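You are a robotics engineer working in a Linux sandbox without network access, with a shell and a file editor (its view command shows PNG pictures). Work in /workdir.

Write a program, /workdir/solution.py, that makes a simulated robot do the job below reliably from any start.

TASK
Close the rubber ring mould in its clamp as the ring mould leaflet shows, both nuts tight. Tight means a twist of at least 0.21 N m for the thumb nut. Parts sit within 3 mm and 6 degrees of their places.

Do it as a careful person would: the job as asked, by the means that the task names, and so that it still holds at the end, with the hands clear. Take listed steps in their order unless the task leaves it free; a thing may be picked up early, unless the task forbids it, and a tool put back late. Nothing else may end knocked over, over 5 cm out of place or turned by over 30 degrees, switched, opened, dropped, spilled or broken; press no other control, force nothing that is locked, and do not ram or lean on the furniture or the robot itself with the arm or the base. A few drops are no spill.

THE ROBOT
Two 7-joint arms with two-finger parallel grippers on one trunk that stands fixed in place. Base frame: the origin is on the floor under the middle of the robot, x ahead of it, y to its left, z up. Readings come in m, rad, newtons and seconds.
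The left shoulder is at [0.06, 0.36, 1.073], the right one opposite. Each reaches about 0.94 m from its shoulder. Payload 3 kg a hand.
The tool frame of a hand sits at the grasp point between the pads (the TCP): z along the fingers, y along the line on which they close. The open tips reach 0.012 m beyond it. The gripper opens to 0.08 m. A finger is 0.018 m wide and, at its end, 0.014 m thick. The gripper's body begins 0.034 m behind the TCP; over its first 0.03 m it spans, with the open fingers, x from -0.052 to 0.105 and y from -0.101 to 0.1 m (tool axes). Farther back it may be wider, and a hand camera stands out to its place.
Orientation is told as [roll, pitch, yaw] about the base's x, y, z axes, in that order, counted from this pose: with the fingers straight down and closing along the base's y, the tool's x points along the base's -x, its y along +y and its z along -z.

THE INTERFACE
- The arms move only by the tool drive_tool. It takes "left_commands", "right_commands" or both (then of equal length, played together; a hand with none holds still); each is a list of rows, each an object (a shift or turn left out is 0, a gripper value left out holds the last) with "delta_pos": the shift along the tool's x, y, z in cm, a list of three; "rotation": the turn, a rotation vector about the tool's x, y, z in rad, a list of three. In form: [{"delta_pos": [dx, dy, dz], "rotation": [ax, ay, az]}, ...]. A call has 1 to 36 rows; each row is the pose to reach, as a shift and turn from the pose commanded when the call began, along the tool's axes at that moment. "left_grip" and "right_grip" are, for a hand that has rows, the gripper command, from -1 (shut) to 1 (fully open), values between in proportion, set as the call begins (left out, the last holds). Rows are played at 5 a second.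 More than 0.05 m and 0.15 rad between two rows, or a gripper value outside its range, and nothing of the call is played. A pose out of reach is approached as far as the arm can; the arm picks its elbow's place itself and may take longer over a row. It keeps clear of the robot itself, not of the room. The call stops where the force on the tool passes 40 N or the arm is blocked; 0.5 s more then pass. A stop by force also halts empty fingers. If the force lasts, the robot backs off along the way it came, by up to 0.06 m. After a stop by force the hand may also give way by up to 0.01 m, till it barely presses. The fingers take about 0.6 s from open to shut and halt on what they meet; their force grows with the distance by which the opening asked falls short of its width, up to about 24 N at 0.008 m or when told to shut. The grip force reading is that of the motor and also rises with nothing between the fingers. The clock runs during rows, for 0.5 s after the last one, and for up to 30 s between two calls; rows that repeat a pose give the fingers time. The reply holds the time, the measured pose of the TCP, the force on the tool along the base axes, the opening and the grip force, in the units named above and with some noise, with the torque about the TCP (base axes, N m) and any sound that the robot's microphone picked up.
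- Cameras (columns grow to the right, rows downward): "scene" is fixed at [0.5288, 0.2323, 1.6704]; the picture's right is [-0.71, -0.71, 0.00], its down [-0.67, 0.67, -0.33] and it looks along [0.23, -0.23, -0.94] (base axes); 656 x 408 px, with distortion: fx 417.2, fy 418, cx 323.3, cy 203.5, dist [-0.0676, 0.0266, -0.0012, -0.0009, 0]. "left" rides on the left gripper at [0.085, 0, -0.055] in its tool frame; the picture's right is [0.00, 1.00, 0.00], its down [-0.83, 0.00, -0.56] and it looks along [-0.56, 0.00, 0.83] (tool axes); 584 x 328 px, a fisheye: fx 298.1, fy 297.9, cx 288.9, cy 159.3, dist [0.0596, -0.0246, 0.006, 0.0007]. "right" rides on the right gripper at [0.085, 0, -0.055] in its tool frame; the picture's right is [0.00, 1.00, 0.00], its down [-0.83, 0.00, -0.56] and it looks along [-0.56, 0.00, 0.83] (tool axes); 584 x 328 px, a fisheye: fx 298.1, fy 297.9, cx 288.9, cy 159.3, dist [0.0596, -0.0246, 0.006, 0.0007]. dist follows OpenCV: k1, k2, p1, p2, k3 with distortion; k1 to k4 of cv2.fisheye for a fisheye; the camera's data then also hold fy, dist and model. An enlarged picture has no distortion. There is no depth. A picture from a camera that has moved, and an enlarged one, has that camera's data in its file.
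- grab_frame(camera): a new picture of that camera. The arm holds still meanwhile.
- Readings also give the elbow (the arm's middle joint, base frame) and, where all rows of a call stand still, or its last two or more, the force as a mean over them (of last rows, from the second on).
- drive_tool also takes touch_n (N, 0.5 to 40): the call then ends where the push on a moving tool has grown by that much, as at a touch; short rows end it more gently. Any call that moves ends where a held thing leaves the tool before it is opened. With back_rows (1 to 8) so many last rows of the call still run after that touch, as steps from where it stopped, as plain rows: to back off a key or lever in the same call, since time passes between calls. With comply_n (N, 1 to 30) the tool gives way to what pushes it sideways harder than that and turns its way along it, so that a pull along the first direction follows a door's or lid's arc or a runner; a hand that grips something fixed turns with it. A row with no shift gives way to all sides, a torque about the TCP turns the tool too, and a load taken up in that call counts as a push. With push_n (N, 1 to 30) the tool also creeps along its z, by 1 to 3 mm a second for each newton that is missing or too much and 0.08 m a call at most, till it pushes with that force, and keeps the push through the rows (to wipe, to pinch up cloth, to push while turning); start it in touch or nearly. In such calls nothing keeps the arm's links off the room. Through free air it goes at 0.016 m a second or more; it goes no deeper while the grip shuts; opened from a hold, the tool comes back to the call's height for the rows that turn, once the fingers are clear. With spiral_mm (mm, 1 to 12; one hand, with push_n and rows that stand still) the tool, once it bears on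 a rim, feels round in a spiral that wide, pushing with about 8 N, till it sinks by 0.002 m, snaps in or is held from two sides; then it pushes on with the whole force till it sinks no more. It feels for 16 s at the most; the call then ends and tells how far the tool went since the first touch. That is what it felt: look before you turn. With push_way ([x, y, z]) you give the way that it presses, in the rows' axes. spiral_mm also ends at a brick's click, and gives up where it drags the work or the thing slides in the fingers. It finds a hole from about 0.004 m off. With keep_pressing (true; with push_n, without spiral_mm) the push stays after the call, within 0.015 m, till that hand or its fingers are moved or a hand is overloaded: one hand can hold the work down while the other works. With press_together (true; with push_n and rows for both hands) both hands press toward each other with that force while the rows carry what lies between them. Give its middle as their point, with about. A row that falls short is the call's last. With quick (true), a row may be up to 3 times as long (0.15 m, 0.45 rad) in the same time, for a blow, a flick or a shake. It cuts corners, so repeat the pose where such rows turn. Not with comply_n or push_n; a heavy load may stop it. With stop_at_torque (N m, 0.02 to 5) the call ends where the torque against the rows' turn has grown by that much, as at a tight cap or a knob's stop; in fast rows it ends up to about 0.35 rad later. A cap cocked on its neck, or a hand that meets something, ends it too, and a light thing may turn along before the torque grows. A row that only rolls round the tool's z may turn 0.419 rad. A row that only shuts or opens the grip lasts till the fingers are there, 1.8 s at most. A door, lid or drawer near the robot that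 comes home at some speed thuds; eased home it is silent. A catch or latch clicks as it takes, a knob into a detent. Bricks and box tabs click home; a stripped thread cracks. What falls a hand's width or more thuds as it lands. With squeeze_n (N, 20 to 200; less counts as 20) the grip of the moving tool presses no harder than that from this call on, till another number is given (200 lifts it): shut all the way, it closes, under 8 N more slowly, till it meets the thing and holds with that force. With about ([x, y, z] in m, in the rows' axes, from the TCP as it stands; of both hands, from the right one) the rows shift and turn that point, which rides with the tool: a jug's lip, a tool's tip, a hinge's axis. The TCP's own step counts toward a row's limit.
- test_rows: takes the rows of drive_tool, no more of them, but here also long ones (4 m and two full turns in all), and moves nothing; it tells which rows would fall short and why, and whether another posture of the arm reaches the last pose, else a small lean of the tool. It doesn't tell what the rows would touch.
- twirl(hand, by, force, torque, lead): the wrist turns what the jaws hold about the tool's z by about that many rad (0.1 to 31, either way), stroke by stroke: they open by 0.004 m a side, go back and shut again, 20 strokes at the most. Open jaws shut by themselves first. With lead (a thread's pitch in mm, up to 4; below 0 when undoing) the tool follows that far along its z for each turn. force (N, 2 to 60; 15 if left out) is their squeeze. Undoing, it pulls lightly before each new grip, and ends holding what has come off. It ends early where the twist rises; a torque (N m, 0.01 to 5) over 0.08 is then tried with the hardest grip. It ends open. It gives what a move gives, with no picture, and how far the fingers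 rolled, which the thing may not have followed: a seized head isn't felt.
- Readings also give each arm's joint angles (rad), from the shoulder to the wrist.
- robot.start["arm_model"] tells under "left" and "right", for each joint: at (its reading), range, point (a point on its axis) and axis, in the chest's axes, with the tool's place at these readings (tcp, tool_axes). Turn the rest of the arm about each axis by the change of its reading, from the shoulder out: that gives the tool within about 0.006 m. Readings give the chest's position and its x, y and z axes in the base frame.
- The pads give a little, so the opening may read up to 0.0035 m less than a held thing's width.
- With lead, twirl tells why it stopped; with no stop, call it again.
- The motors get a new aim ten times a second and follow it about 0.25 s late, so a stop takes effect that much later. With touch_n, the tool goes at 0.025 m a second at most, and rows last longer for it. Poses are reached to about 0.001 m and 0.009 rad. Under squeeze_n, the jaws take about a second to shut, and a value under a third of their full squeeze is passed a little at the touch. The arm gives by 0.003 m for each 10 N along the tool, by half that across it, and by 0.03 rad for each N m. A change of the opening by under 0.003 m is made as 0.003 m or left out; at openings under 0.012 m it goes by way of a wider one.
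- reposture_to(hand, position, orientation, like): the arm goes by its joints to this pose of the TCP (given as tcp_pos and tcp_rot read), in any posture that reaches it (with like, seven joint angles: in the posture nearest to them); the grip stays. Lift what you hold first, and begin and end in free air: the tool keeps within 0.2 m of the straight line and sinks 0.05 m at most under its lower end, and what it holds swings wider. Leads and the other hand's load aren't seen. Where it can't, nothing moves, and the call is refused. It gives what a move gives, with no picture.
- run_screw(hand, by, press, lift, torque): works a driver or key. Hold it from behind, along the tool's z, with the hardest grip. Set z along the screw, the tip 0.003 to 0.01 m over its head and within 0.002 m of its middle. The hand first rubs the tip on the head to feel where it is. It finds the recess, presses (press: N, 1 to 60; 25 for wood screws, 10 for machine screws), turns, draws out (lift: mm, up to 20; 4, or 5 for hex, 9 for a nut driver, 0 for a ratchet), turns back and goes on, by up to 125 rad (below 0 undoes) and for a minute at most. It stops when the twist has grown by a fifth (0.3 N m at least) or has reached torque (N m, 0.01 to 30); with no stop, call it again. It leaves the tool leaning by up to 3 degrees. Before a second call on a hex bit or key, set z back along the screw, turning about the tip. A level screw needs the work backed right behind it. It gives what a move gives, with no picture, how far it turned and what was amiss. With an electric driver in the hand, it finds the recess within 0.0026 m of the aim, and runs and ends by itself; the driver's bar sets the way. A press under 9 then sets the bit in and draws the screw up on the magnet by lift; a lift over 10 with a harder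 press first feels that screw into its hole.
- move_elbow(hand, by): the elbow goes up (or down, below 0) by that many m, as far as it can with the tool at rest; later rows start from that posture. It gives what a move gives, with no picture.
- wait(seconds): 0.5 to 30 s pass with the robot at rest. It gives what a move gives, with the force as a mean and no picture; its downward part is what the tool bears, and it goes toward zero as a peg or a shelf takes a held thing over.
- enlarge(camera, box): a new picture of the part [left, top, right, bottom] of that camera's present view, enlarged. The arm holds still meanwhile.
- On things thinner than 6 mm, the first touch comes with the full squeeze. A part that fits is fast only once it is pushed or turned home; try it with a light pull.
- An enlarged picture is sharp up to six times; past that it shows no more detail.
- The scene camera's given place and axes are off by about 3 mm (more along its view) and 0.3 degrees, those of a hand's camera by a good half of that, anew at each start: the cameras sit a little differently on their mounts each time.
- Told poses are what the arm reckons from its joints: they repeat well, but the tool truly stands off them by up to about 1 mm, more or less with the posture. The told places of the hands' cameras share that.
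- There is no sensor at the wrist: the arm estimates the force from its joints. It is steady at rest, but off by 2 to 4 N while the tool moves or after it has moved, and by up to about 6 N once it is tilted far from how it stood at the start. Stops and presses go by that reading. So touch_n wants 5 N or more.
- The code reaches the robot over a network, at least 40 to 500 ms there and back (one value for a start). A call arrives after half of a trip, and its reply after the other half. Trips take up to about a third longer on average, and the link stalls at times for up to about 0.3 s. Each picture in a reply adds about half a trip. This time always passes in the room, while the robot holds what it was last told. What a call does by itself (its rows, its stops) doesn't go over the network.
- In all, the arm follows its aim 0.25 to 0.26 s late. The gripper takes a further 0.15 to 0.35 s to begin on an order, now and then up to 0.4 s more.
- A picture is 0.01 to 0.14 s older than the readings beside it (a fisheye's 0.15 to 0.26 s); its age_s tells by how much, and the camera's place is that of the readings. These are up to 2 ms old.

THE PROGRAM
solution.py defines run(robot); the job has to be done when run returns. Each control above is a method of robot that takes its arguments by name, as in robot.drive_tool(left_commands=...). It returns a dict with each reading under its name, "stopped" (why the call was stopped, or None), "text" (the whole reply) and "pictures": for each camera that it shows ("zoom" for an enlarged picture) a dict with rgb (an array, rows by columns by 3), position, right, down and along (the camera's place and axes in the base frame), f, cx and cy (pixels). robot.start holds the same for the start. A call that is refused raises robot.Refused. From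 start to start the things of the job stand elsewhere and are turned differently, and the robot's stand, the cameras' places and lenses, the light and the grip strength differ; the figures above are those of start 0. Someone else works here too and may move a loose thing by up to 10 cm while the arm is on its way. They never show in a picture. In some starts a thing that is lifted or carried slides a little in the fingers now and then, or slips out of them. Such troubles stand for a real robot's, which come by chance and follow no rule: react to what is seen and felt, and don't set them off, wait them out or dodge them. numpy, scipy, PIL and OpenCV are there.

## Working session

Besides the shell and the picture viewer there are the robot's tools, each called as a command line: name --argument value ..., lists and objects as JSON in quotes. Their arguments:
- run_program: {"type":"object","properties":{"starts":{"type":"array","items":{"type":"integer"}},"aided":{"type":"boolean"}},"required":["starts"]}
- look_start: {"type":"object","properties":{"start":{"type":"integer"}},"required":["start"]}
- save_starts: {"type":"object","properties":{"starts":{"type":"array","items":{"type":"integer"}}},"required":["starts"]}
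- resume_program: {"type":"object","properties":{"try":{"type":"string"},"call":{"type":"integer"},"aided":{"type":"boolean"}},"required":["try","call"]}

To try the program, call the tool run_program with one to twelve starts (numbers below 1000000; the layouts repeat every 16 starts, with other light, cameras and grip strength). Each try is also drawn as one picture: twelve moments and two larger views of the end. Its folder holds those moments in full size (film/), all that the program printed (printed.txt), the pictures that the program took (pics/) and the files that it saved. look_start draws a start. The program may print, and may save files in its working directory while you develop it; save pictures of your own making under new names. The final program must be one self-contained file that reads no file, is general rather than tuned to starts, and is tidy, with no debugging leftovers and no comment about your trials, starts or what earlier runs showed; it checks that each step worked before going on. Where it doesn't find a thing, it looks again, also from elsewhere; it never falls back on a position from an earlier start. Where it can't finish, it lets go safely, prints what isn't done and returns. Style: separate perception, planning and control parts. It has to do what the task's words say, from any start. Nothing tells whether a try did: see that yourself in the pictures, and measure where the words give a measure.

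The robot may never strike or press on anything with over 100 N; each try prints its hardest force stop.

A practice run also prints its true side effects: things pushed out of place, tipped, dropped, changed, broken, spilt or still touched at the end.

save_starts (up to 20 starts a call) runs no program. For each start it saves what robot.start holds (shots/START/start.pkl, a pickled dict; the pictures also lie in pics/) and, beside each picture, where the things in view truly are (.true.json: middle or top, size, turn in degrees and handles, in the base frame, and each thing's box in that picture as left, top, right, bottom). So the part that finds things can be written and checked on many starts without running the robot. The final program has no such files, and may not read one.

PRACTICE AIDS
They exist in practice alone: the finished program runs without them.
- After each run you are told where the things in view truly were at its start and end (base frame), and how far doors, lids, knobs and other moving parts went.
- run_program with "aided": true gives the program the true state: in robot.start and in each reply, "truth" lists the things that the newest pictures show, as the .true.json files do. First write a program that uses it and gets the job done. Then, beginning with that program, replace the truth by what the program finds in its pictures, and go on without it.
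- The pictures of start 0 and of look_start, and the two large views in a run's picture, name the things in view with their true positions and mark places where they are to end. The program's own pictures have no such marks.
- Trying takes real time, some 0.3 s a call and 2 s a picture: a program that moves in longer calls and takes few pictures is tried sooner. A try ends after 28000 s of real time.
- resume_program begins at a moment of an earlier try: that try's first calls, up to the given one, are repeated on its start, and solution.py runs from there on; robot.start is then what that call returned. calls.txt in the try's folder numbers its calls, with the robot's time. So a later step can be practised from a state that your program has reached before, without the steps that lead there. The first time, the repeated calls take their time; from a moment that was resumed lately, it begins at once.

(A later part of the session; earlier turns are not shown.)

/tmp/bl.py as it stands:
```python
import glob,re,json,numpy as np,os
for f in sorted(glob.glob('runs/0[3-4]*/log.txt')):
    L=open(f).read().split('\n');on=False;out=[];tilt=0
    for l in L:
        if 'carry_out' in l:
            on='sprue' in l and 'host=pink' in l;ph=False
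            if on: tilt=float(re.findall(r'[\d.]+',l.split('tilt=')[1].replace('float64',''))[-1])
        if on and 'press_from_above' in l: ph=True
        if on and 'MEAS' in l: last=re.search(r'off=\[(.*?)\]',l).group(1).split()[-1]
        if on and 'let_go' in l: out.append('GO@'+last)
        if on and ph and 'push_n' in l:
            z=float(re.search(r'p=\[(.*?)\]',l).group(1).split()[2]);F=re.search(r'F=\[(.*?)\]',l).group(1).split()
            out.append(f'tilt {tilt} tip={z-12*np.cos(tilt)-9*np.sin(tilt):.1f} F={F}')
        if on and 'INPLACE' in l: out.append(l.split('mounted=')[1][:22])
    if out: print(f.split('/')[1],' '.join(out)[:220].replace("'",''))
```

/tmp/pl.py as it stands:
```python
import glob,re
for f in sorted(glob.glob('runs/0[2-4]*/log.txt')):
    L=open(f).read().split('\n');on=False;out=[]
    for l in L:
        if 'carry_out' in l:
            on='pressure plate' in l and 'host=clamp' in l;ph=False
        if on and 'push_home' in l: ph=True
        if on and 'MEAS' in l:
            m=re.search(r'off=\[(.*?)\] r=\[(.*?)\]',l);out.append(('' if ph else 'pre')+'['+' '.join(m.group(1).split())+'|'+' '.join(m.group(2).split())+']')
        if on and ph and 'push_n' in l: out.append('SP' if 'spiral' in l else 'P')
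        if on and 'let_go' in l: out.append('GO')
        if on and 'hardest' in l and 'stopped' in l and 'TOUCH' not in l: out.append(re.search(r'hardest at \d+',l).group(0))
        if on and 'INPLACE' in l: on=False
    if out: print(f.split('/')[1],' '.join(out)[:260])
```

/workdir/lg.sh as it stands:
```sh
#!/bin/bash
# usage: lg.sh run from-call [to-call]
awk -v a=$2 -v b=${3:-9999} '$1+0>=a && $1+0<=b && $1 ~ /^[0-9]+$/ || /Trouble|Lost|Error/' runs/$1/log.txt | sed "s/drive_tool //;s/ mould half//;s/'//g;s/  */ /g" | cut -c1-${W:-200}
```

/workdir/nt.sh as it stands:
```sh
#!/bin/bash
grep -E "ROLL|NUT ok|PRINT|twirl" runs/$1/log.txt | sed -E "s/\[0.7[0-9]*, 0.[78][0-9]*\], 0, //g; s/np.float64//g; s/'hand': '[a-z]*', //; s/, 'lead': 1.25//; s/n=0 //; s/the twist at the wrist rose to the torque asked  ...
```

```bash
cd /workdir && cat nt.sh; for s in 65 89 116 117 118 119 120 121; do echo -n "$s: "; grep twirl runs/048_start$s/log.txt | tail -5 | sed -E "s/.*'torque': ([0-9.]+).*Mz=([-0-9.]+).*\| (.{0,200}).*/\1:\3/" | sed -E 's/the twist at the wrist rose to the torque asked for/ROSE/;s/stopped//;s/fingers rolled//' | cut -c1-46 | tr '\n' '|'; echo; done; grep -n "hardest" runs/048_start117/log.txt | head -2 | cut -c1-330; W=150 ./lg.sh 048_start120 8 24 | grep -v "fit " | tail -8
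```

```text
#!/bin/bash
grep -E "ROLL|NUT ok|PRINT|twirl" runs/$1/log.txt | sed -E "s/\[0.7[0-9]*, 0.[78][0-9]*\], 0, //g; s/np.float64//g; s/'hand': '[a-z]*', //; s/, 'lead': 1.25//; s/n=0 //; s/the twist at the wrist rose to the torque asked for/ROSE/; s/p=\[.*\|//; s/fingers rolled//; s/ \((left|right) hand.*//" | cut -c1-160
65: 0.2:: 9.041 strokes: 5 : ROSE|0.45:: 0.035 strokes: 2 : ROSE|0.45:: 1.623 strokes: 3 : ROSE|0.45:: 0.175 strokes: 2 : ROSE|0.45:: 0.017 strokes: 2 : ROSE|
89: 0.2:: 1.518 strokes: 3 : ROSE|0.45:: 1.396 strokes: 2 : ROSE|0.45:: 0.192 strokes: 2 : ROSE|0.45:: 0.017 strokes: 2 : ROSE|0.45:: 0.384 strokes: 2 : ROSE|
116: 0.2:: 2.932 strokes: 3 : ROSE|0.45:: 0.471 strokes: 2 : ROSE|0.45:: 0.192 strokes: 2 : ROSE|0.45:: 0.384 strokes: 2 : ROSE|0.45:: 0.035 strokes: 2 : ROSE|
117: 0.2:: 5.236 strokes: 4 : ROSE|0.45:: 2.601 strokes: 3 : ROSE|0.45:: 0.017 strokes: 2 : ROSE|0.45:: 0.017 strokes: 2 : ROSE|0.45:: 0.384 strokes: 2 : ROSE|
118: 0.2:: 4.974 strokes: 4 : ROSE|0.45:: 0.175 strokes: 2 : ROSE|0.45:: 1.169 strokes: 2 : ROSE|0.45:: 0.384 strokes: 2 : ROSE|0.45:: 0.838 strokes: 2 : ROSE|
119: 0.2:: 3.56 strokes: 4 : ROSE|0.45:: 0.75 strokes: 2 : ROSE|0.45:: 0.192 strokes: 2 : ROSE|0.45:: 2.95 strokes: 4 : ROSE|0.45:: 0.384 strokes: 2 : ROSE|
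120: 0.2:: 3.142 strokes: 4 : ROSE|0.45:: 0.82 strokes: 2 : ROSE|0.45:: 0.559 strokes: 2 : ROSE|0.45:: 0.384 strokes: 2 : ROSE|0.45:: 0.14 strokes: 2 : ROSE|
121: 0.2:: 1.431 strokes: 3 : ROSE|0.45:: 0.436 strokes: 2 : ROSE|0.45:: 0.785 strokes: 2 : ROSE|0.45:: 0.017 strokes: 2 : ROSE|0.45:: 1.082 strokes: 2 : ROSE|
 14 38 l n=8 {} p=[498.9 59.9 797.9] F=[ 0.8 -0.9 0.8] Mz=-0.32 w=20.0/0 j3=0.44 j7=0.92 ez=1.31 | 
 15 46 l n=36 {left_grip: 1.0} p=[431.2 72.3 844. ] F=[-0.2 -1. 1.1] Mz=-0.18 w=79.5/0 j3=1.21 j7=-2.40 ez=1.30 | 
 17 50 l n=17 {left_grip: 1.0} p=[426.1 100.9 843.6] F=[ 0.5 -1.3 -0.4] Mz=0.01 w=79.5/0 j3=1.07 j7=-1.09 ez=1.35 | 
 19 54 l n=12 {left_grip: 1.0} p=[416.1 67.5 892. ] F=[-1.8 0.8 1.1] Mz=-0.20 w=79.5/0 j3=0.92 j7=-0.25 ez=1.35 | 
 21 58 l n=12 {left_grip: 1.0} p=[396. 98. 843.3] F=[-0.2 -0.9 2. ] Mz=0.09 w=79.5/0 j3=0.86 j7=0.26 ez=1.37 | 
 23 62 l n=17 {left_grip: 1.0} p=[400.3 68.3 843.3] F=[-0.5 -0.4 -0.1] Mz=0.02 w=79.5/0 j3=0.58 j7=1.77 ez=1.37 | 
 24 62 MOUNT [-0.2 -1.4 0. ] [ 0.4 -0.1 -0. ] z=741.3 sup=0.04
 24 62 PRINT Set back: the views of the pressure plate do not agree.
```

View /workdir/runs/048_start119/film.png

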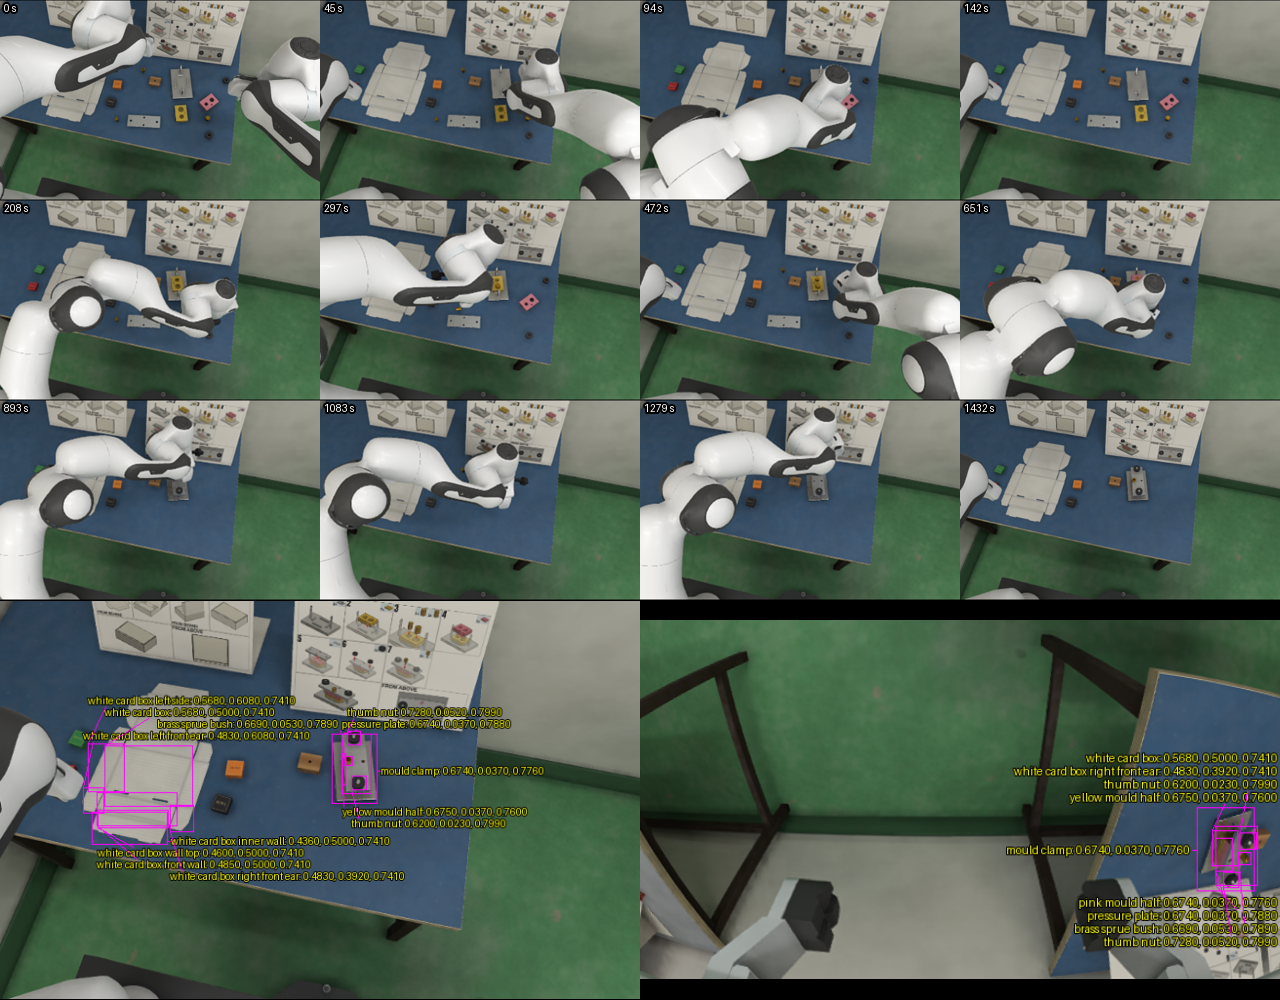

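```bash
cd /workdir && grep -n "stopped" runs/048_start117/log.txt | grep -v "TOUCH\|twist" | cut -c1-330; python /tmp/pl.py | grep ^048; python /tmp/bl.py | grep ^048 | cut -c1-150
```

```text
201:140   289   drive_tool l n=5 {'push_n': 12.0} p=[692.7 -33.1 782.1] F=[-1.9  0.7  2.2] Mz=0.12 w=49.8/39 j3=0.33 j7=0.46 ez=1.17 | stopped in row 5 (left hand): the force on the tool passed its limit at 40 N (the readings are from after the stop); the commanded pose is now the measured one
048_start116 pre[-1.1 -0.2 43.5|-0.2 0. -0.6] [-0.5 -1. 1.1|0.2 0.2 0.] GO
048_start117 pre[-0.7 -0.6 42.8|0. 0.1 0.6] [0.7 0. 0.7|0. -0.1 -0.2] GO
048_start118 pre[-0.1 -1.1 43.1|-0.2 -0.1 0.] [0.8 -0.3 0.7|-0.9 1. -0.] GO
048_start119 pre[-0.2 -0.5 43.1|-0.3 0. 0.2] [-0.7 0. 1.|0.1 0.6 0.3] GO
048_start120 pre[0.5 -0.7 43.1|-0.2 -0.2 0.] [-0.2 -0.5 0.8|0.2 0.4 0.1] GO
048_start121 pre[0.3 1. 42.5|-0.1 0.1 0.5] [-0.4 0.6 0.9|0.1 0.2 0.2] GO
048_start65 pre[0.7 0.3 42.7|0.3 -0.1 0.7] [0. -0.1 7.6|0. -0.5 -0.3] GO
048_start89 pre[-0.4 0.5 43.|0.1 -0.3 0.2] [0.6 0.4 3.2|5.1 0.1 -0.4] GO
048_start116 GO@6.1 tilt 0.0 tip=805.1 F=[-8.6, 4.9, 31.] True [(-0.8, 0, 0.97),
048_start117 GO@0.2 tilt 0.0 tip=804.8 F=[-10.9, 7.1, 30.] True [(0.0, 0, 0.98), 
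048_start118 GO@2.2 tilt 0.35 tip=801.7 F=[-11.3, -4.4, 29.5] True [(-0.7, 0, 0.98),
048_start119 GO@0.4 tilt 0.0 tip=804.7 F=[-9.4, 7.7, 31.7] True [(-0.3, 0, 0.97),
048_start120 GO@7.1 tilt 0.0 tip=804.8 F=[-7.4, -8.6, 29.3] True [(-0.6, 0, 0.98),
048_start121 GO@7.5 tilt 0.0 tip=805.6 F=[-8.8, 4.1, 29.1] True [(-0.4, 0, 0.98),
048_start65 GO@5.6 tilt 0.0 tip=805.3 F=[-10.3, -8., 29.8] True [(-0.0, 0, 0.98),
048_start89 GO@7.6 tilt 0.0 tip=805.5 F=[-14.4, 6.5, 29.5] True [(0.1, 0, 0.99), 
```

run_program --starts '[122,123,125,126,127,128,130,131]'

```text
start 122: the program ran to its end; ended at 979 s after 276 calls; force stops 0; side effects: none; picture: runs/049_start122/film.png
truly, at the start (base frame, m): mould clamp middle [0.636, 0.106, 0.776], turned -84.0 degrees; yellow mould half middle [0.503, 0.242, 0.748], turned 140.0 degrees; pink mould half middle [0.743, 0.002, 0.748], turned -79.0 degrees; pressure plate middle [0.534, 0.029, 0.744], turned 90.0 degrees; slim brass core middle [0.478, -0.056, 0.751], turned -135.0 degrees; stout brass core middle [0.597, 0.277, 0.751], turned -164.0 degrees; brass sprue bush middle [0.803, 0.242, 0.757], turned -175.0 degrees; thumb nut middle [0.516, 0.157, 0.747], turned 70.0 degrees; thumb nut middle [0.65, -0.017, 0.747], turned -163.0 degrees; black case middle [0.58, 0.41, 0.749], turned -94.0 degrees; orange case middle [0.67, 0.405, 0.749], turned -82.0 degrees; bush block middle [0.72, 0.24, 0.75], turned -90.0 degrees; white card box right side middle [0.618, 0.492, 0.741], turned to 0.0 degrees (shut 90.0, open 0.0); white card box right front ear middle [0.533, 0.492, 0.741], turned to -0.0 degrees (shut 90.0, open 0.0); white card box right back ear middle [0.701, 0.492, 0.741], turned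 to 0.0 degrees (shut 90.0, open 0.0); white card box right lid wing middle [0.782, 0.502, 0.741], turned to 0.0 degrees (shut 90.0, open 0.0)
truly, at the end (base frame, m): mould clamp middle [0.633, 0.106, 0.776], turned -85.0 degrees; yellow mould half middle [0.634, 0.106, 0.76], turned -85.0 degrees; pink mould half middle [0.634, 0.106, 0.776], turned -84.0 degrees; pressure plate middle [0.634, 0.105, 0.788], turned 95.0 degrees; slim brass core middle [0.632, 0.123, 0.771], turned -130.0 degrees; stout brass core middle [0.635, 0.09, 0.771], turned -159.0 degrees; brass sprue bush middle [0.618, 0.104, 0.789], turned -163.0 degrees; thumb nut middle [0.638, 0.05, 0.799], turned -5.0 degrees; thumb nut middle [0.628, 0.162, 0.799], turned 179.0 degrees; white card box inner wall middle [0.486, 0.6, 0.741], turned to 0.0 degrees (shut 90.0, open 0.0); white card box right front ear middle [0.533, 0.492, 0.741], turned to -0.0 degrees (shut 90.0, open 0.0); white card box wall top middle [0.51, 0.6, 0.741], turned to -0.0 degrees (shut 90.0, open 0.0); white card box front wall middle [0.535, 0.6, 0.741], turned to -0.0 degrees (shut 90.0, open 0.0); black case middle [0.58, 0.41, 0.749], turned -94.0 degrees; white card box right side middle [0.618, 0.492, 0.741], turned to 0.0 degrees (shut 90.0, open 0.0); white card box left front ear middle [0.533, 0.708, 0.741], turned to -0.0 degrees (shut 90.0, open 0.0)
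truly, parts that move: white card box right side turns from 90 (shut) to 0 (open) degrees: 0 at the start, 0 to 0 on the way, 0 at the end; white card box right front ear turns from 90 (shut) to 0 (open) degrees: -0 at the start, -0 to -0 on the way, -0 at the end; white card box right back ear turns from 90 (shut) to 0 (open) degrees: 0 at the start, 0 to 0 on the way, 0 at the end; white card box right lid wing turns from 90 (shut) to 0 (open) degrees: 0 at the start, 0 to 0 on the way, 0 at the end; white card box inner wall turns from 90 (shut) to 0 (open) degrees: 0 at the start, 0 to 0 on the way, 0 at the end; white card box wall top turns from 90 (shut) to 0 (open) degrees: -0 at the start, -0 to -0 on the way, -0 at the end; white card box front wall turns from 90 (shut) to 0 (open) degrees: -0 at the start, -0 to -0 on the way, -0 at the end; white card box left front ear turns from 90 (shut) to 0 (open) degrees: -0 at the start, -0 to -0 on the way, -0 at the end
81 Set back: the slim core cannot be brought to its place.
276 The mould is closed and both nuts are tight.

start 123: the program ran to its end; ended at 1072 s after 289 calls; force stops 1, the hardest at 51 N; side effects: none; picture: runs/049_start123/film.png
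truly, at the start (base frame, m): mould clamp middle [0.683, -0.018, 0.776], turned -99.0 degrees; yellow mould half middle [0.725, 0.226, 0.748], turned -105.0 degrees; pink mould half middle [0.76, -0.158, 0.748], turned -154.0 degrees; pressure plate middle [0.501, 0.021, 0.744], turned -76.0 degrees; slim brass core middle [0.571, 0.056, 0.751], turned -108.0 degrees; stout brass core middle [0.615, 0.206, 0.751], turned 99.0 degrees; brass sprue bush middle [0.513, -0.034, 0.757], turned -54.0 degrees; thumb nut middle [0.509, -0.196, 0.747], turned 155.0 degrees; thumb nut middle [0.586, -0.044, 0.747], turned 154.0 degrees; black case middle [0.58, 0.31, 0.749], turned -94.0 degrees; orange case middle [0.67, 0.305, 0.749], turned -82.0 degrees; bush block middle [0.72, 0.14, 0.75], turned -90.0 degrees; white card box right front ear middle [0.533, 0.392, 0.741], turned to -0.0 degrees (shut 90.0, open 0.0); white card box right side middle [0.618, 0.392, 0.741], turned to 0.0 degrees (shut 90.0, open 0.0); white card box right back ear middle [0.701, 0.392, 0.741], turned to 0.0 degrees (shut 90.0, open 0.0); white card box front wall middle [0.535, 0.5, 0.741], turned to -0.0 degrees (shut 90.0, open 0.0)
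truly, at the end (base frame, m): mould clamp middle [0.681, -0.018, 0.776], turned -99.0 degrees; yellow mould half middle [0.681, -0.018, 0.76], turned -99.0 degrees; pink mould half middle [0.681, -0.019, 0.776], turned -99.0 degrees; pressure plate middle [0.681, -0.018, 0.788], turned -99.0 degrees; slim brass core middle [0.684, -0.002, 0.771], turned -104.0 degrees; stout brass core middle [0.678, -0.034, 0.771], turned 105.0 degrees; brass sprue bush middle [0.664, -0.016, 0.789], turned -50.0 degrees; thumb nut middle [0.672, -0.073, 0.799], turned 111.0 degrees; thumb nut middle [0.69, 0.037, 0.799], turned 115.0 degrees; white card box inner wall middle [0.486, 0.5, 0.741], turned to 0.0 degrees (shut 90.0, open 0.0); white card box wall top middle [0.51, 0.5, 0.741], turned to -0.0 degrees (shut 90.0, open 0.0); white card box front wall middle [0.535, 0.5, 0.741], turned to -0.0 degrees (shut 90.0, open 0.0); white card box right front ear middle [0.533, 0.392, 0.741], turned to -0.0 degrees (shut 90.0, open 0.0); white card box left front ear middle [0.533, 0.608, 0.741], turned to -0.0 degrees (shut 90.0, open 0.0); white card box middle [0.618, 0.5, 0.741], turned -90.0 degrees; white card box right side middle [0.618, 0.392, 0.741], turned to 0.0 degrees (shut 90.0, open 0.0)
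truly, parts that move: white card box right front ear turns from 90 (shut) to 0 (open) degrees: -0 at the start, -0 to -0 on the way, -0 at the end; white card box right side turns from 90 (shut) to 0 (open) degrees: 0 at the start, 0 to 0 on the way, 0 at the end; white card box right back ear turns from 90 (shut) to 0 (open) degrees: 0 at the start, 0 to 0 on the way, 0 at the end; white card box front wall turns from 90 (shut) to 0 (open) degrees: -0 at the start, -0 to -0 on the way, -0 at the end; white card box inner wall turns from 90 (shut) to 0 (open) degrees: 0 at the start, 0 to 0 on the way, 0 at the end; white card box wall top turns from 90 (shut) to 0 (open) degrees: -0 at the start, -0 to -0 on the way, -0 at the end; white card box left front ear turns from 90 (shut) to 0 (open) degrees: -0 at the start, -0 to -0 on the way, -0 at the end; white card box right lid wing turns from 90 (shut) to 0 (open) degrees: 0 at the start, 0 to 0 on the way, 0 at the end
57 Set back: the yellow mould half is not where it was.
289 The mould is closed and both nuts are tight.

start 125: the program ran to its end; ended at 987 s after 270 calls; force stops 1, the hardest at 40 N; side effects: none; picture: runs/049_start125/film.png
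truly, at the start (base frame, m): mould clamp middle [0.695, 0.005, 0.776], turned -99.0 degrees; yellow mould half middle [0.746, 0.225, 0.748], turned -159.0 degrees; pink mould half middle [0.792, -0.131, 0.748], turned -94.0 degrees; pressure plate middle [0.516, 0.187, 0.744], turned 107.0 degrees; slim brass core middle [0.615, 0.149, 0.751], turned -56.0 degrees; stout brass core middle [0.527, -0.107, 0.751], turned -22.0 degrees; brass sprue bush middle [0.711, 0.153, 0.757], turned 134.0 degrees; thumb nut middle [0.817, -0.029, 0.747], turned 23.0 degrees; thumb nut middle [0.573, -0.001, 0.747], turned -131.0 degrees; black case middle [0.63, 0.31, 0.749], turned -94.0 degrees; white card box right front ear middle [0.583, 0.392, 0.741], turned to -0.0 degrees (shut 90.0, open 0.0); white card box right side middle [0.668, 0.392, 0.741], turned to 0.0 degrees (shut 90.0, open 0.0); orange case middle [0.72, 0.305, 0.749], turned -82.0 degrees; white card box inner wall middle [0.536, 0.5, 0.741], turned to 0.0 degrees (shut 90.0, open 0.0); white card box wall top middle [0.56, 0.5, 0.741], turned to -0.0 degrees (shut 90.0, open 0.0); white card box front wall middle [0.585, 0.5, 0.741], turned to -0.0 degrees (shut 90.0, open 0.0)
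truly, at the end (base frame, m): mould clamp middle [0.693, 0.004, 0.776], turned -99.0 degrees; yellow mould half middle [0.694, 0.004, 0.76], turned -100.0 degrees; pink mould half middle [0.693, 0.004, 0.776], turned -100.0 degrees; pressure plate middle [0.693, 0.005, 0.788], turned 81.0 degrees; slim brass core middle [0.696, 0.02, 0.771], turned -44.0 degrees; stout brass core middle [0.69, -0.012, 0.771], turned -19.0 degrees; brass sprue bush middle [0.676, 0.006, 0.789], turned 139.0 degrees; thumb nut middle [0.684, -0.051, 0.799], turned 50.0 degrees; thumb nut middle [0.702, 0.06, 0.799], turned -160.0 degrees; white card box inner wall middle [0.536, 0.5, 0.741], turned to 0.0 degrees (shut 90.0, open 0.0); white card box wall top middle [0.56, 0.5, 0.741], turned to -0.0 degrees (shut 90.0, open 0.0); white card box front wall middle [0.585, 0.5, 0.741], turned to -0.0 degrees (shut 90.0, open 0.0); white card box right front ear middle [0.583, 0.392, 0.741], turned to -0.0 degrees (shut 90.0, open 0.0); white card box left front ear middle [0.583, 0.608, 0.741], turned to -0.0 degrees (shut 90.0, open 0.0); white card box middle [0.668, 0.5, 0.741], turned -90.0 degrees
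truly, parts that move: white card box right front ear turns from 90 (shut) to 0 (open) degrees: -0 at the start, -0 to -0 on the way, -0 at the end; white card box right side turns from 90 (shut) to 0 (open) degrees: 0 at the start, 0 to 0 on the way, 0 at the end; white card box inner wall turns from 90 (shut) to 0 (open) degrees: 0 at the start, 0 to 0 on the way, 0 at the end; white card box wall top turns from 90 (shut) to 0 (open) degrees: -0 at the start, -0 to -0 on the way, -0 at the end; white card box front wall turns from 90 (shut) to 0 (open) degrees: -0 at the start, -0 to -0 on the way, -0 at the end; white card box left front ear turns from 90 (shut) to 0 (open) degrees: -0 at the start, -0 to -0 on the way, -0 at the end; white card box right back ear turns from 90 (shut) to 0 (open) degrees: 0 at the start, 0 to 0 on the way, 0 at the end; white card box right lid wing turns from 90 (shut) to 0 (open) degrees: 0 at the start, 0 to 0 on the way, 0 at the end
270 The mould is closed and both nuts are tight.

start 126: the program ran to its end; ended at 1013 s after 293 calls; force stops 0; side effects: none; picture: runs/049_start126/film.png
truly, at the start (base frame, m): mould clamp middle [0.63, -0.084, 0.776], turned -90.0 degrees; yellow mould half middle [0.559, 0.101, 0.748], turned 46.0 degrees; pink mould half middle [0.694, -0.223, 0.748], turned -54.0 degrees; pressure plate middle [0.472, -0.291, 0.744], turned 8.0 degrees; slim brass core middle [0.71, -0.025, 0.751], turned -26.0 degrees; stout brass core middle [0.766, -0.081, 0.751], turned -162.0 degrees; brass sprue bush middle [0.434, 0.136, 0.757], turned -38.0 degrees; thumb nut middle [0.513, -0.054, 0.747], turned -27.0 degrees; thumb nut middle [0.514, -0.142, 0.747], turned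 94.0 degrees; orange case middle [0.62, 0.205, 0.749], turned -82.0 degrees; black case middle [0.53, 0.21, 0.749], turned -94.0 degrees; bush block middle [0.67, 0.04, 0.75], turned -90.0 degrees; white card box right side middle [0.568, 0.292, 0.741], turned to 0.0 degrees (shut 90.0, open 0.0); white card box right back ear middle [0.651, 0.292, 0.741], turned to 0.0 degrees (shut 90.0, open 0.0); white card box right front ear middle [0.483, 0.292, 0.741], turned to -0.0 degrees (shut 90.0, open 0.0); ring mould leaflet middle [0.92, -0.081, 0.873], turned -93.0 degrees
truly, at the end (base frame, m): mould clamp middle [0.627, -0.085, 0.776], turned -91.0 degrees; yellow mould half middle [0.628, -0.085, 0.76], turned -91.0 degrees; pink mould half middle [0.628, -0.085, 0.776], turned -91.0 degrees; pressure plate middle [0.628, -0.085, 0.788], turned 89.0 degrees; slim brass core middle [0.629, -0.068, 0.771], turned 32.0 degrees; stout brass core middle [0.628, -0.101, 0.771], turned -134.0 degrees; brass sprue bush middle [0.612, -0.085, 0.789], turned -32.0 degrees; thumb nut middle [0.628, -0.029, 0.799], turned -115.0 degrees; thumb nut middle [0.626, -0.141, 0.799], turned 36.0 degrees; white card box left front ear middle [0.483, 0.508, 0.741], turned to -0.0 degrees (shut 90.0, open 0.0); white card box inner wall middle [0.436, 0.4, 0.741], turned to 0.0 degrees (shut 90.0, open 0.0); white card box wall top middle [0.46, 0.4, 0.741], turned to -0.0 degrees (shut 90.0, open 0.0); white card box front wall middle [0.485, 0.4, 0.741], turned to -0.0 degrees (shut 90.0, open 0.0); red case middle [0.53, 0.59, 0.749], turned -85.0 degrees; white card box left side middle [0.568, 0.508, 0.741], turned to 0.0 degrees (shut 90.0, open 0.0); white card box middle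 [0.568, 0.4, 0.741], turned -90.0 degrees
truly, parts that move: white card box right side turns from 90 (shut) to 0 (open) degrees: 0 at the start, 0 to 0 on the way, 0 at the end; white card box right back ear turns from 90 (shut) to 0 (open) degrees: 0 at the start, 0 to 0 on the way, 0 at the end; white card box right front ear turns from 90 (shut) to 0 (open) degrees: -0 at the start, -0 to -0 on the way, -0 at the end; white card box left front ear turns from 90 (shut) to 0 (open) degrees: -0 at the start, -0 to -0 on the way, -0 at the end; white card box inner wall turns from 90 (shut) to 0 (open) degrees: 0 at the start, 0 to 0 on the way, 0 at the end; white card box wall top turns from 90 (shut) to 0 (open) degrees: -0 at the start, -0 to -0 on the way, -0 at the end; white card box front wall turns from 90 (shut) to 0 (open) degrees: -0 at the start, -0 to -0 on the way, -0 at the end; white card box left side turns from 90 (shut) to 0 (open) degrees: 0 at the start, 0 to 0 on the way, 0 at the end
118 Set back: the pressure plate is not where it was.
293 The mould is closed and both nuts are tight.

start 127: the program ran to its end; ended at 1165 s after 347 calls; force stops 0; side effects: none; picture: runs/049_start127/film.png
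truly, at the start (base frame, m): mould clamp middle [0.801, -0.061, 0.776], turned 52.0 degrees; yellow mould half middle [0.626, 0.18, 0.748], turned 99.0 degrees; pink mould half middle [0.695, -0.216, 0.748], turned -60.0 degrees; pressure plate middle [0.666, -0.065, 0.744], turned -96.0 degrees; slim brass core middle [0.793, 0.178, 0.751], turned 157.0 degrees; stout brass core middle [0.577, 0.042, 0.751], turned 163.0 degrees; brass sprue bush middle [0.875, 0.102, 0.757], turned 117.0 degrees; thumb nut middle [0.589, -0.033, 0.747], turned 140.0 degrees; thumb nut middle [0.654, 0.086, 0.747], turned 113.0 degrees; black case middle [0.68, 0.26, 0.749], turned -94.0 degrees; white card box right front ear middle [0.633, 0.342, 0.741], turned to -0.0 degrees (shut 90.0, open 0.0); orange case middle [0.77, 0.255, 0.749], turned -82.0 degrees; white card box right side middle [0.718, 0.342, 0.741], turned to 0.0 degrees (shut 90.0, open 0.0); white card box right back ear middle [0.801, 0.342, 0.741], turned to 0.0 degrees (shut 90.0, open 0.0); white card box front wall middle [0.635, 0.45, 0.741], turned to -0.0 degrees (shut 90.0, open 0.0); white card box wall top middle [0.61, 0.45, 0.741], turned to -0.0 degrees (shut 90.0, open 0.0)
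truly, at the end (base frame, m): mould clamp middle [0.768, -0.026, 0.776], turned 92.0 degrees; yellow mould half middle [0.768, -0.027, 0.76], turned 92.0 degrees; pink mould half middle [0.767, -0.026, 0.776], turned 92.0 degrees; pressure plate middle [0.768, -0.025, 0.788], turned -88.0 degrees; slim brass core middle [0.768, -0.043, 0.771], turned 159.0 degrees; stout brass core middle [0.767, -0.01, 0.771], turned 170.0 degrees; brass sprue bush middle [0.784, -0.025, 0.789], turned 136.0 degrees; thumb nut middle [0.77, -0.082, 0.799], turned 84.0 degrees; thumb nut middle [0.766, 0.03, 0.799], turned 44.0 degrees; white card box inner wall middle [0.586, 0.45, 0.741], turned to 0.0 degrees (shut 90.0, open 0.0); white card box wall top middle [0.61, 0.45, 0.741], turned to -0.0 degrees (shut 90.0, open 0.0); white card box left front ear middle [0.633, 0.558, 0.741], turned to -0.0 degrees (shut 90.0, open 0.0); white card box front wall middle [0.635, 0.45, 0.741], turned to -0.0 degrees (shut 90.0, open 0.0); white card box right front ear middle [0.633, 0.342, 0.741], turned to -0.0 degrees (shut 90.0, open 0.0)
truly, parts that move: white card box right front ear turns from 90 (shut) to 0 (open) degrees: -0 at the start, -0 to -0 on the way, -0 at the end; white card box right side turns from 90 (shut) to 0 (open) degrees: 0 at the start, 0 to 0 on the way, 0 at the end; white card box right back ear turns from 90 (shut) to 0 (open) degrees: 0 at the start, 0 to 0 on the way, 0 at the end; white card box front wall turns from 90 (shut) to 0 (open) degrees: -0 at the start, -0 to -0 on the way, -0 at the end; white card box wall top turns from 90 (shut) to 0 (open) degrees: -0 at the start, -0 to -0 on the way, -0 at the end; white card box inner wall turns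 from 90 (shut) to 0 (open) degrees: 0 at the start, 0 to 0 on the way, 0 at the end; white card box left front ear turns from 90 (shut) to 0 (open) degrees: -0 at the start, -0 to -0 on the way, -0 at the end; white card box right lid wing turns from 90 (shut) to 0 (open) degrees: 0 at the start, 0 to 0 on the way, 0 at the end
347 The mould is closed and both nuts are tight.

start 128: the program ran to its end; ended at 1224 s after 359 calls; force stops 0; side effects: none; picture: runs/049_start128/film.png
truly, at the start (base frame, m): mould clamp middle [0.764, 0.002, 0.776], turned -3.0 degrees; yellow mould half middle [0.642, 0.108, 0.748], turned 103.0 degrees; pink mould half middle [0.736, 0.148, 0.748], turned -25.0 degrees; pressure plate middle [0.606, -0.031, 0.744], turned -93.0 degrees; slim brass core middle [0.758, 0.222, 0.751], turned -47.0 degrees; stout brass core middle [0.607, 0.304, 0.751], turned -114.0 degrees; brass sprue bush middle [0.835, -0.176, 0.757], turned 112.0 degrees; thumb nut middle [0.83, -0.106, 0.747], turned -139.0 degrees; thumb nut middle [0.584, -0.17, 0.747], turned -52.0 degrees; black case middle [0.68, 0.31, 0.749], turned -94.0 degrees; white card box right front ear middle [0.633, 0.392, 0.741], turned to -0.0 degrees (shut 90.0, open 0.0); white card box right side middle [0.718, 0.392, 0.741], turned to 0.0 degrees (shut 90.0, open 0.0); white card box inner wall middle [0.586, 0.5, 0.741], turned to 0.0 degrees (shut 90.0, open 0.0); orange case middle [0.77, 0.305, 0.749], turned -82.0 degrees; white card box wall top middle [0.61, 0.5, 0.741], turned to -0.0 degrees (shut 90.0, open 0.0); white card box front wall middle [0.635, 0.5, 0.741], turned to -0.0 degrees (shut 90.0, open 0.0)
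truly, at the end (base frame, m): mould clamp middle [0.673, -0.06, 0.776], turned -1.0 degrees; yellow mould half middle [0.673, -0.06, 0.76], turned -1.0 degrees; pink mould half middle [0.673, -0.06, 0.776], turned -1.0 degrees; pressure plate middle [0.673, -0.061, 0.788], turned 179.0 degrees; slim brass core middle [0.656, -0.06, 0.771], turned -50.0 degrees; stout brass core middle [0.689, -0.06, 0.771], turned -113.0 degrees; brass sprue bush middle [0.673, -0.077, 0.789], turned 120.0 degrees; thumb nut middle [0.617, -0.059, 0.799], turned 143.0 degrees; thumb nut middle [0.729, -0.061, 0.799], turned -130.0 degrees; white card box inner wall middle [0.586, 0.5, 0.741], turned to 0.0 degrees (shut 90.0, open 0.0); white card box wall top middle [0.61, 0.5, 0.741], turned to -0.0 degrees (shut 90.0, open 0.0); white card box front wall middle [0.635, 0.5, 0.741], turned to -0.0 degrees (shut 90.0, open 0.0); white card box left front ear middle [0.633, 0.608, 0.741], turned to -0.0 degrees (shut 90.0, open 0.0); white card box right front ear middle [0.633, 0.392, 0.741], turned to -0.0 degrees (shut 90.0, open 0.0)
truly, parts that move: white card box right front ear turns from 90 (shut) to 0 (open) degrees: -0 at the start, -0 to -0 on the way, -0 at the end; white card box right side turns from 90 (shut) to 0 (open) degrees: 0 at the start, 0 to 0 on the way, 0 at the end; white card box inner wall turns from 90 (shut) to 0 (open) degrees: 0 at the start, 0 to 0 on the way, 0 at the end; white card box wall top turns from 90 (shut) to 0 (open) degrees: -0 at the start, -0 to -0 on the way, -0 at the end; white card box front wall turns from 90 (shut) to 0 (open) degrees: -0 at the start, -0 to -0 on the way, -0 at the end; white card box left front ear turns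 from 90 (shut) to 0 (open) degrees: -0 at the start, -0 to -0 on the way, -0 at the end; white card box right back ear turns from 90 (shut) to 0 (open) degrees: 0 at the start, 0 to 0 on the way, 0 at the end; white card box right lid wing turns from 90 (shut) to 0 (open) degrees: 0 at the start, 0 to 0 on the way, 0 at the end
177 Set back: the fingers came down on something at the clamp.
359 The mould is closed and both nuts are tight.

start 130: the program ran to its end; ended at 995 s after 286 calls; force stops 0; side effects: none; picture: runs/049_start130/film.png
truly, at the start (base frame, m): mould clamp middle [0.579, 0.035, 0.776], turned 106.0 degrees; yellow mould half middle [0.528, 0.251, 0.748], turned -147.0 degrees; pink mould half middle [0.561, -0.114, 0.748], turned 122.0 degrees; pressure plate middle [0.429, 0.04, 0.744], turned -86.0 degrees; slim brass core middle [0.694, 0.099, 0.751], turned -44.0 degrees; stout brass core middle [0.678, -0.107, 0.751], turned -40.0 degrees; brass sprue bush middle [0.689, 0.057, 0.757], turned -16.0 degrees; thumb nut middle [0.472, -0.084, 0.747], turned 164.0 degrees; thumb nut middle [0.445, 0.262, 0.747], turned -129.0 degrees; black case middle [0.53, 0.36, 0.749], turned -94.0 degrees; orange case middle [0.62, 0.355, 0.749], turned -82.0 degrees; white card box right side middle [0.568, 0.442, 0.741], turned to 0.0 degrees (shut 90.0, open 0.0); white card box right front ear middle [0.483, 0.442, 0.741], turned to -0.0 degrees (shut 90.0, open 0.0); white card box right back ear middle [0.651, 0.442, 0.741], turned to 0.0 degrees (shut 90.0, open 0.0); bush block middle [0.67, 0.19, 0.75], turned -90.0 degrees; white card box middle [0.568, 0.55, 0.741], turned -90.0 degrees
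truly, at the end (base frame, m): mould clamp middle [0.576, 0.034, 0.776], turned 105.0 degrees; yellow mould half middle [0.577, 0.034, 0.76], turned 105.0 degrees; pink mould half middle [0.577, 0.035, 0.776], turned 105.0 degrees; pressure plate middle [0.576, 0.035, 0.788], turned -75.0 degrees; slim brass core middle [0.582, 0.018, 0.771], turned -17.0 degrees; stout brass core middle [0.573, 0.05, 0.771], turned -41.0 degrees; brass sprue bush middle [0.594, 0.039, 0.789], turned -15.0 degrees; thumb nut middle [0.591, -0.02, 0.799], turned 75.0 degrees; thumb nut middle [0.561, 0.088, 0.799], turned 160.0 degrees; white card box inner wall middle [0.436, 0.55, 0.741], turned to 0.0 degrees (shut 90.0, open 0.0); white card box wall top middle [0.46, 0.55, 0.741], turned to -0.0 degrees (shut 90.0, open 0.0); white card box front wall middle [0.485, 0.55, 0.741], turned to -0.0 degrees (shut 90.0, open 0.0); white card box right front ear middle [0.483, 0.442, 0.741], turned to -0.0 degrees (shut 90.0, open 0.0); white card box left front ear middle [0.483, 0.658, 0.741], turned to -0.0 degrees (shut 90.0, open 0.0); black case middle [0.53, 0.36, 0.749], turned -94.0 degrees; white card box middle [0.568, 0.55, 0.741], turned -90.0 degrees
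truly, parts that move: white card box right side turns from 90 (shut) to 0 (open) degrees: 0 at the start, 0 to 0 on the way, 0 at the end; white card box right front ear turns from 90 (shut) to 0 (open) degrees: -0 at the start, -0 to -0 on the way, -0 at the end; white card box right back ear turns from 90 (shut) to 0 (open) degrees: 0 at the start, 0 to 0 on the way, 0 at the end; white card box inner wall turns from 90 (shut) to 0 (open) degrees: 0 at the start, 0 to 0 on the way, 0 at the end; white card box wall top turns from 90 (shut) to 0 (open) degrees: -0 at the start, -0 to -0 on the way, -0 at the end; white card box front wall turns from 90 (shut) to 0 (open) degrees: -0 at the start, -0 to -0 on the way, -0 at the end; white card box left front ear turns from 90 (shut) to 0 (open) degrees: -0 at the start, -0 to -0 on the way, -0 at the end; white card box right lid wing turns from 90 (shut) to 0 (open) degrees: 0 at the start, 0 to 0 on the way, 0 at the end
286 The mould is closed and both nuts are tight.

start 131: the program ran to its end; ended at 1211 s after 388 calls; force stops 0; side effects: none; picture: runs/049_start131/film.png
truly, at the start (base frame, m): mould clamp middle [0.559, -0.043, 0.776], turned 38.0 degrees; yellow mould half middle [0.479, 0.184, 0.748], turned -167.0 degrees; pink mould half middle [0.632, -0.213, 0.748], turned 62.0 degrees; pressure plate middle [0.608, 0.179, 0.744], turned 179.0 degrees; slim brass core middle [0.396, -0.036, 0.751], turned -170.0 degrees; stout brass core middle [0.689, -0.122, 0.751], turned 23.0 degrees; brass sprue bush middle [0.703, -0.001, 0.757], turned 166.0 degrees; thumb nut middle [0.564, 0.09, 0.747], turned 109.0 degrees; thumb nut middle [0.519, -0.217, 0.747],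 turned 164.0 degrees; orange case middle [0.62, 0.255, 0.749], turned -82.0 degrees; bush block middle [0.67, 0.09, 0.75], turned -90.0 degrees; black case middle [0.53, 0.26, 0.749], turned -94.0 degrees; white card box right back ear middle [0.651, 0.342, 0.741], turned to 0.0 degrees (shut 90.0, open 0.0); white card box right side middle [0.568, 0.342, 0.741], turned to 0.0 degrees (shut 90.0, open 0.0); white card box right lid wing middle [0.732, 0.352, 0.741], turned to 0.0 degrees (shut 90.0, open 0.0); white card box right front ear middle [0.483, 0.342, 0.741], turned to -0.0 degrees (shut 90.0, open 0.0)
truly, at the end (base frame, m): mould clamp middle [0.558, -0.042, 0.776], turned 38.0 degrees; yellow mould half middle [0.558, -0.042, 0.76], turned 38.0 degrees; pink mould half middle [0.559, -0.042, 0.776], turned 38.0 degrees; pressure plate middle [0.558, -0.042, 0.788], turned -142.0 degrees; slim brass core middle [0.546, -0.052, 0.771], turned -176.0 degrees; stout brass core middle [0.571, -0.032, 0.771], turned 17.0 degrees; brass sprue bush middle [0.57, -0.055, 0.789], turned 160.0 degrees; thumb nut middle [0.514, -0.076, 0.799], turned 82.0 degrees; thumb nut middle [0.602, -0.007, 0.799], turned 79.0 degrees; white card box inner wall middle [0.436, 0.45, 0.741], turned to 0.0 degrees (shut 90.0, open 0.0); white card box wall top middle [0.46, 0.45, 0.741], turned to -0.0 degrees (shut 90.0, open 0.0); white card box front wall middle [0.485, 0.45, 0.741], turned to -0.0 degrees (shut 90.0, open 0.0); white card box left front ear middle [0.483, 0.558, 0.741], turned to -0.0 degrees (shut 90.0, open 0.0); white card box right front ear middle [0.483, 0.342, 0.741], turned to -0.0 degrees (shut 90.0, open 0.0); red case middle [0.53, 0.64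, 0.749], turned -85.0 degrees; white card box middle [0.568, 0.45, 0.741], turned -90.0 degrees
truly, parts that move: white card box right back ear turns from 90 (shut) to 0 (open) degrees: 0 at the start, 0 to 0 on the way, 0 at the end; white card box right side turns from 90 (shut) to 0 (open) degrees: 0 at the start, 0 to 0 on the way, 0 at the end; white card box right lid wing turns from 90 (shut) to 0 (open) degrees: 0 at the start, 0 to 0 on the way, 0 at the end; white card box right front ear turns from 90 (shut) to 0 (open) degrees: -0 at the start, -0 to -0 on the way, -0 at the end; white card box inner wall turns from 90 (shut) to 0 (open) degrees: 0 at the start, 0 to 0 on the way, 0 at the end; white card box wall top turns from 90 (shut) to 0 (open) degrees: -0 at the start, -0 to -0 on the way, -0 at the end; white card box front wall turns from 90 (shut) to 0 (open) degrees: -0 at the start, -0 to -0 on the way, -0 at the end; white card box left front ear turns from 90 (shut) to 0 (open) degrees: -0 at the start, -0 to -0 on the way, -0 at the end
91 Set back: the yellow mould half does not go home.
222 Set back: the pressure plate is not where it was.
388 The mould is closed and both nuts are tight.
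```

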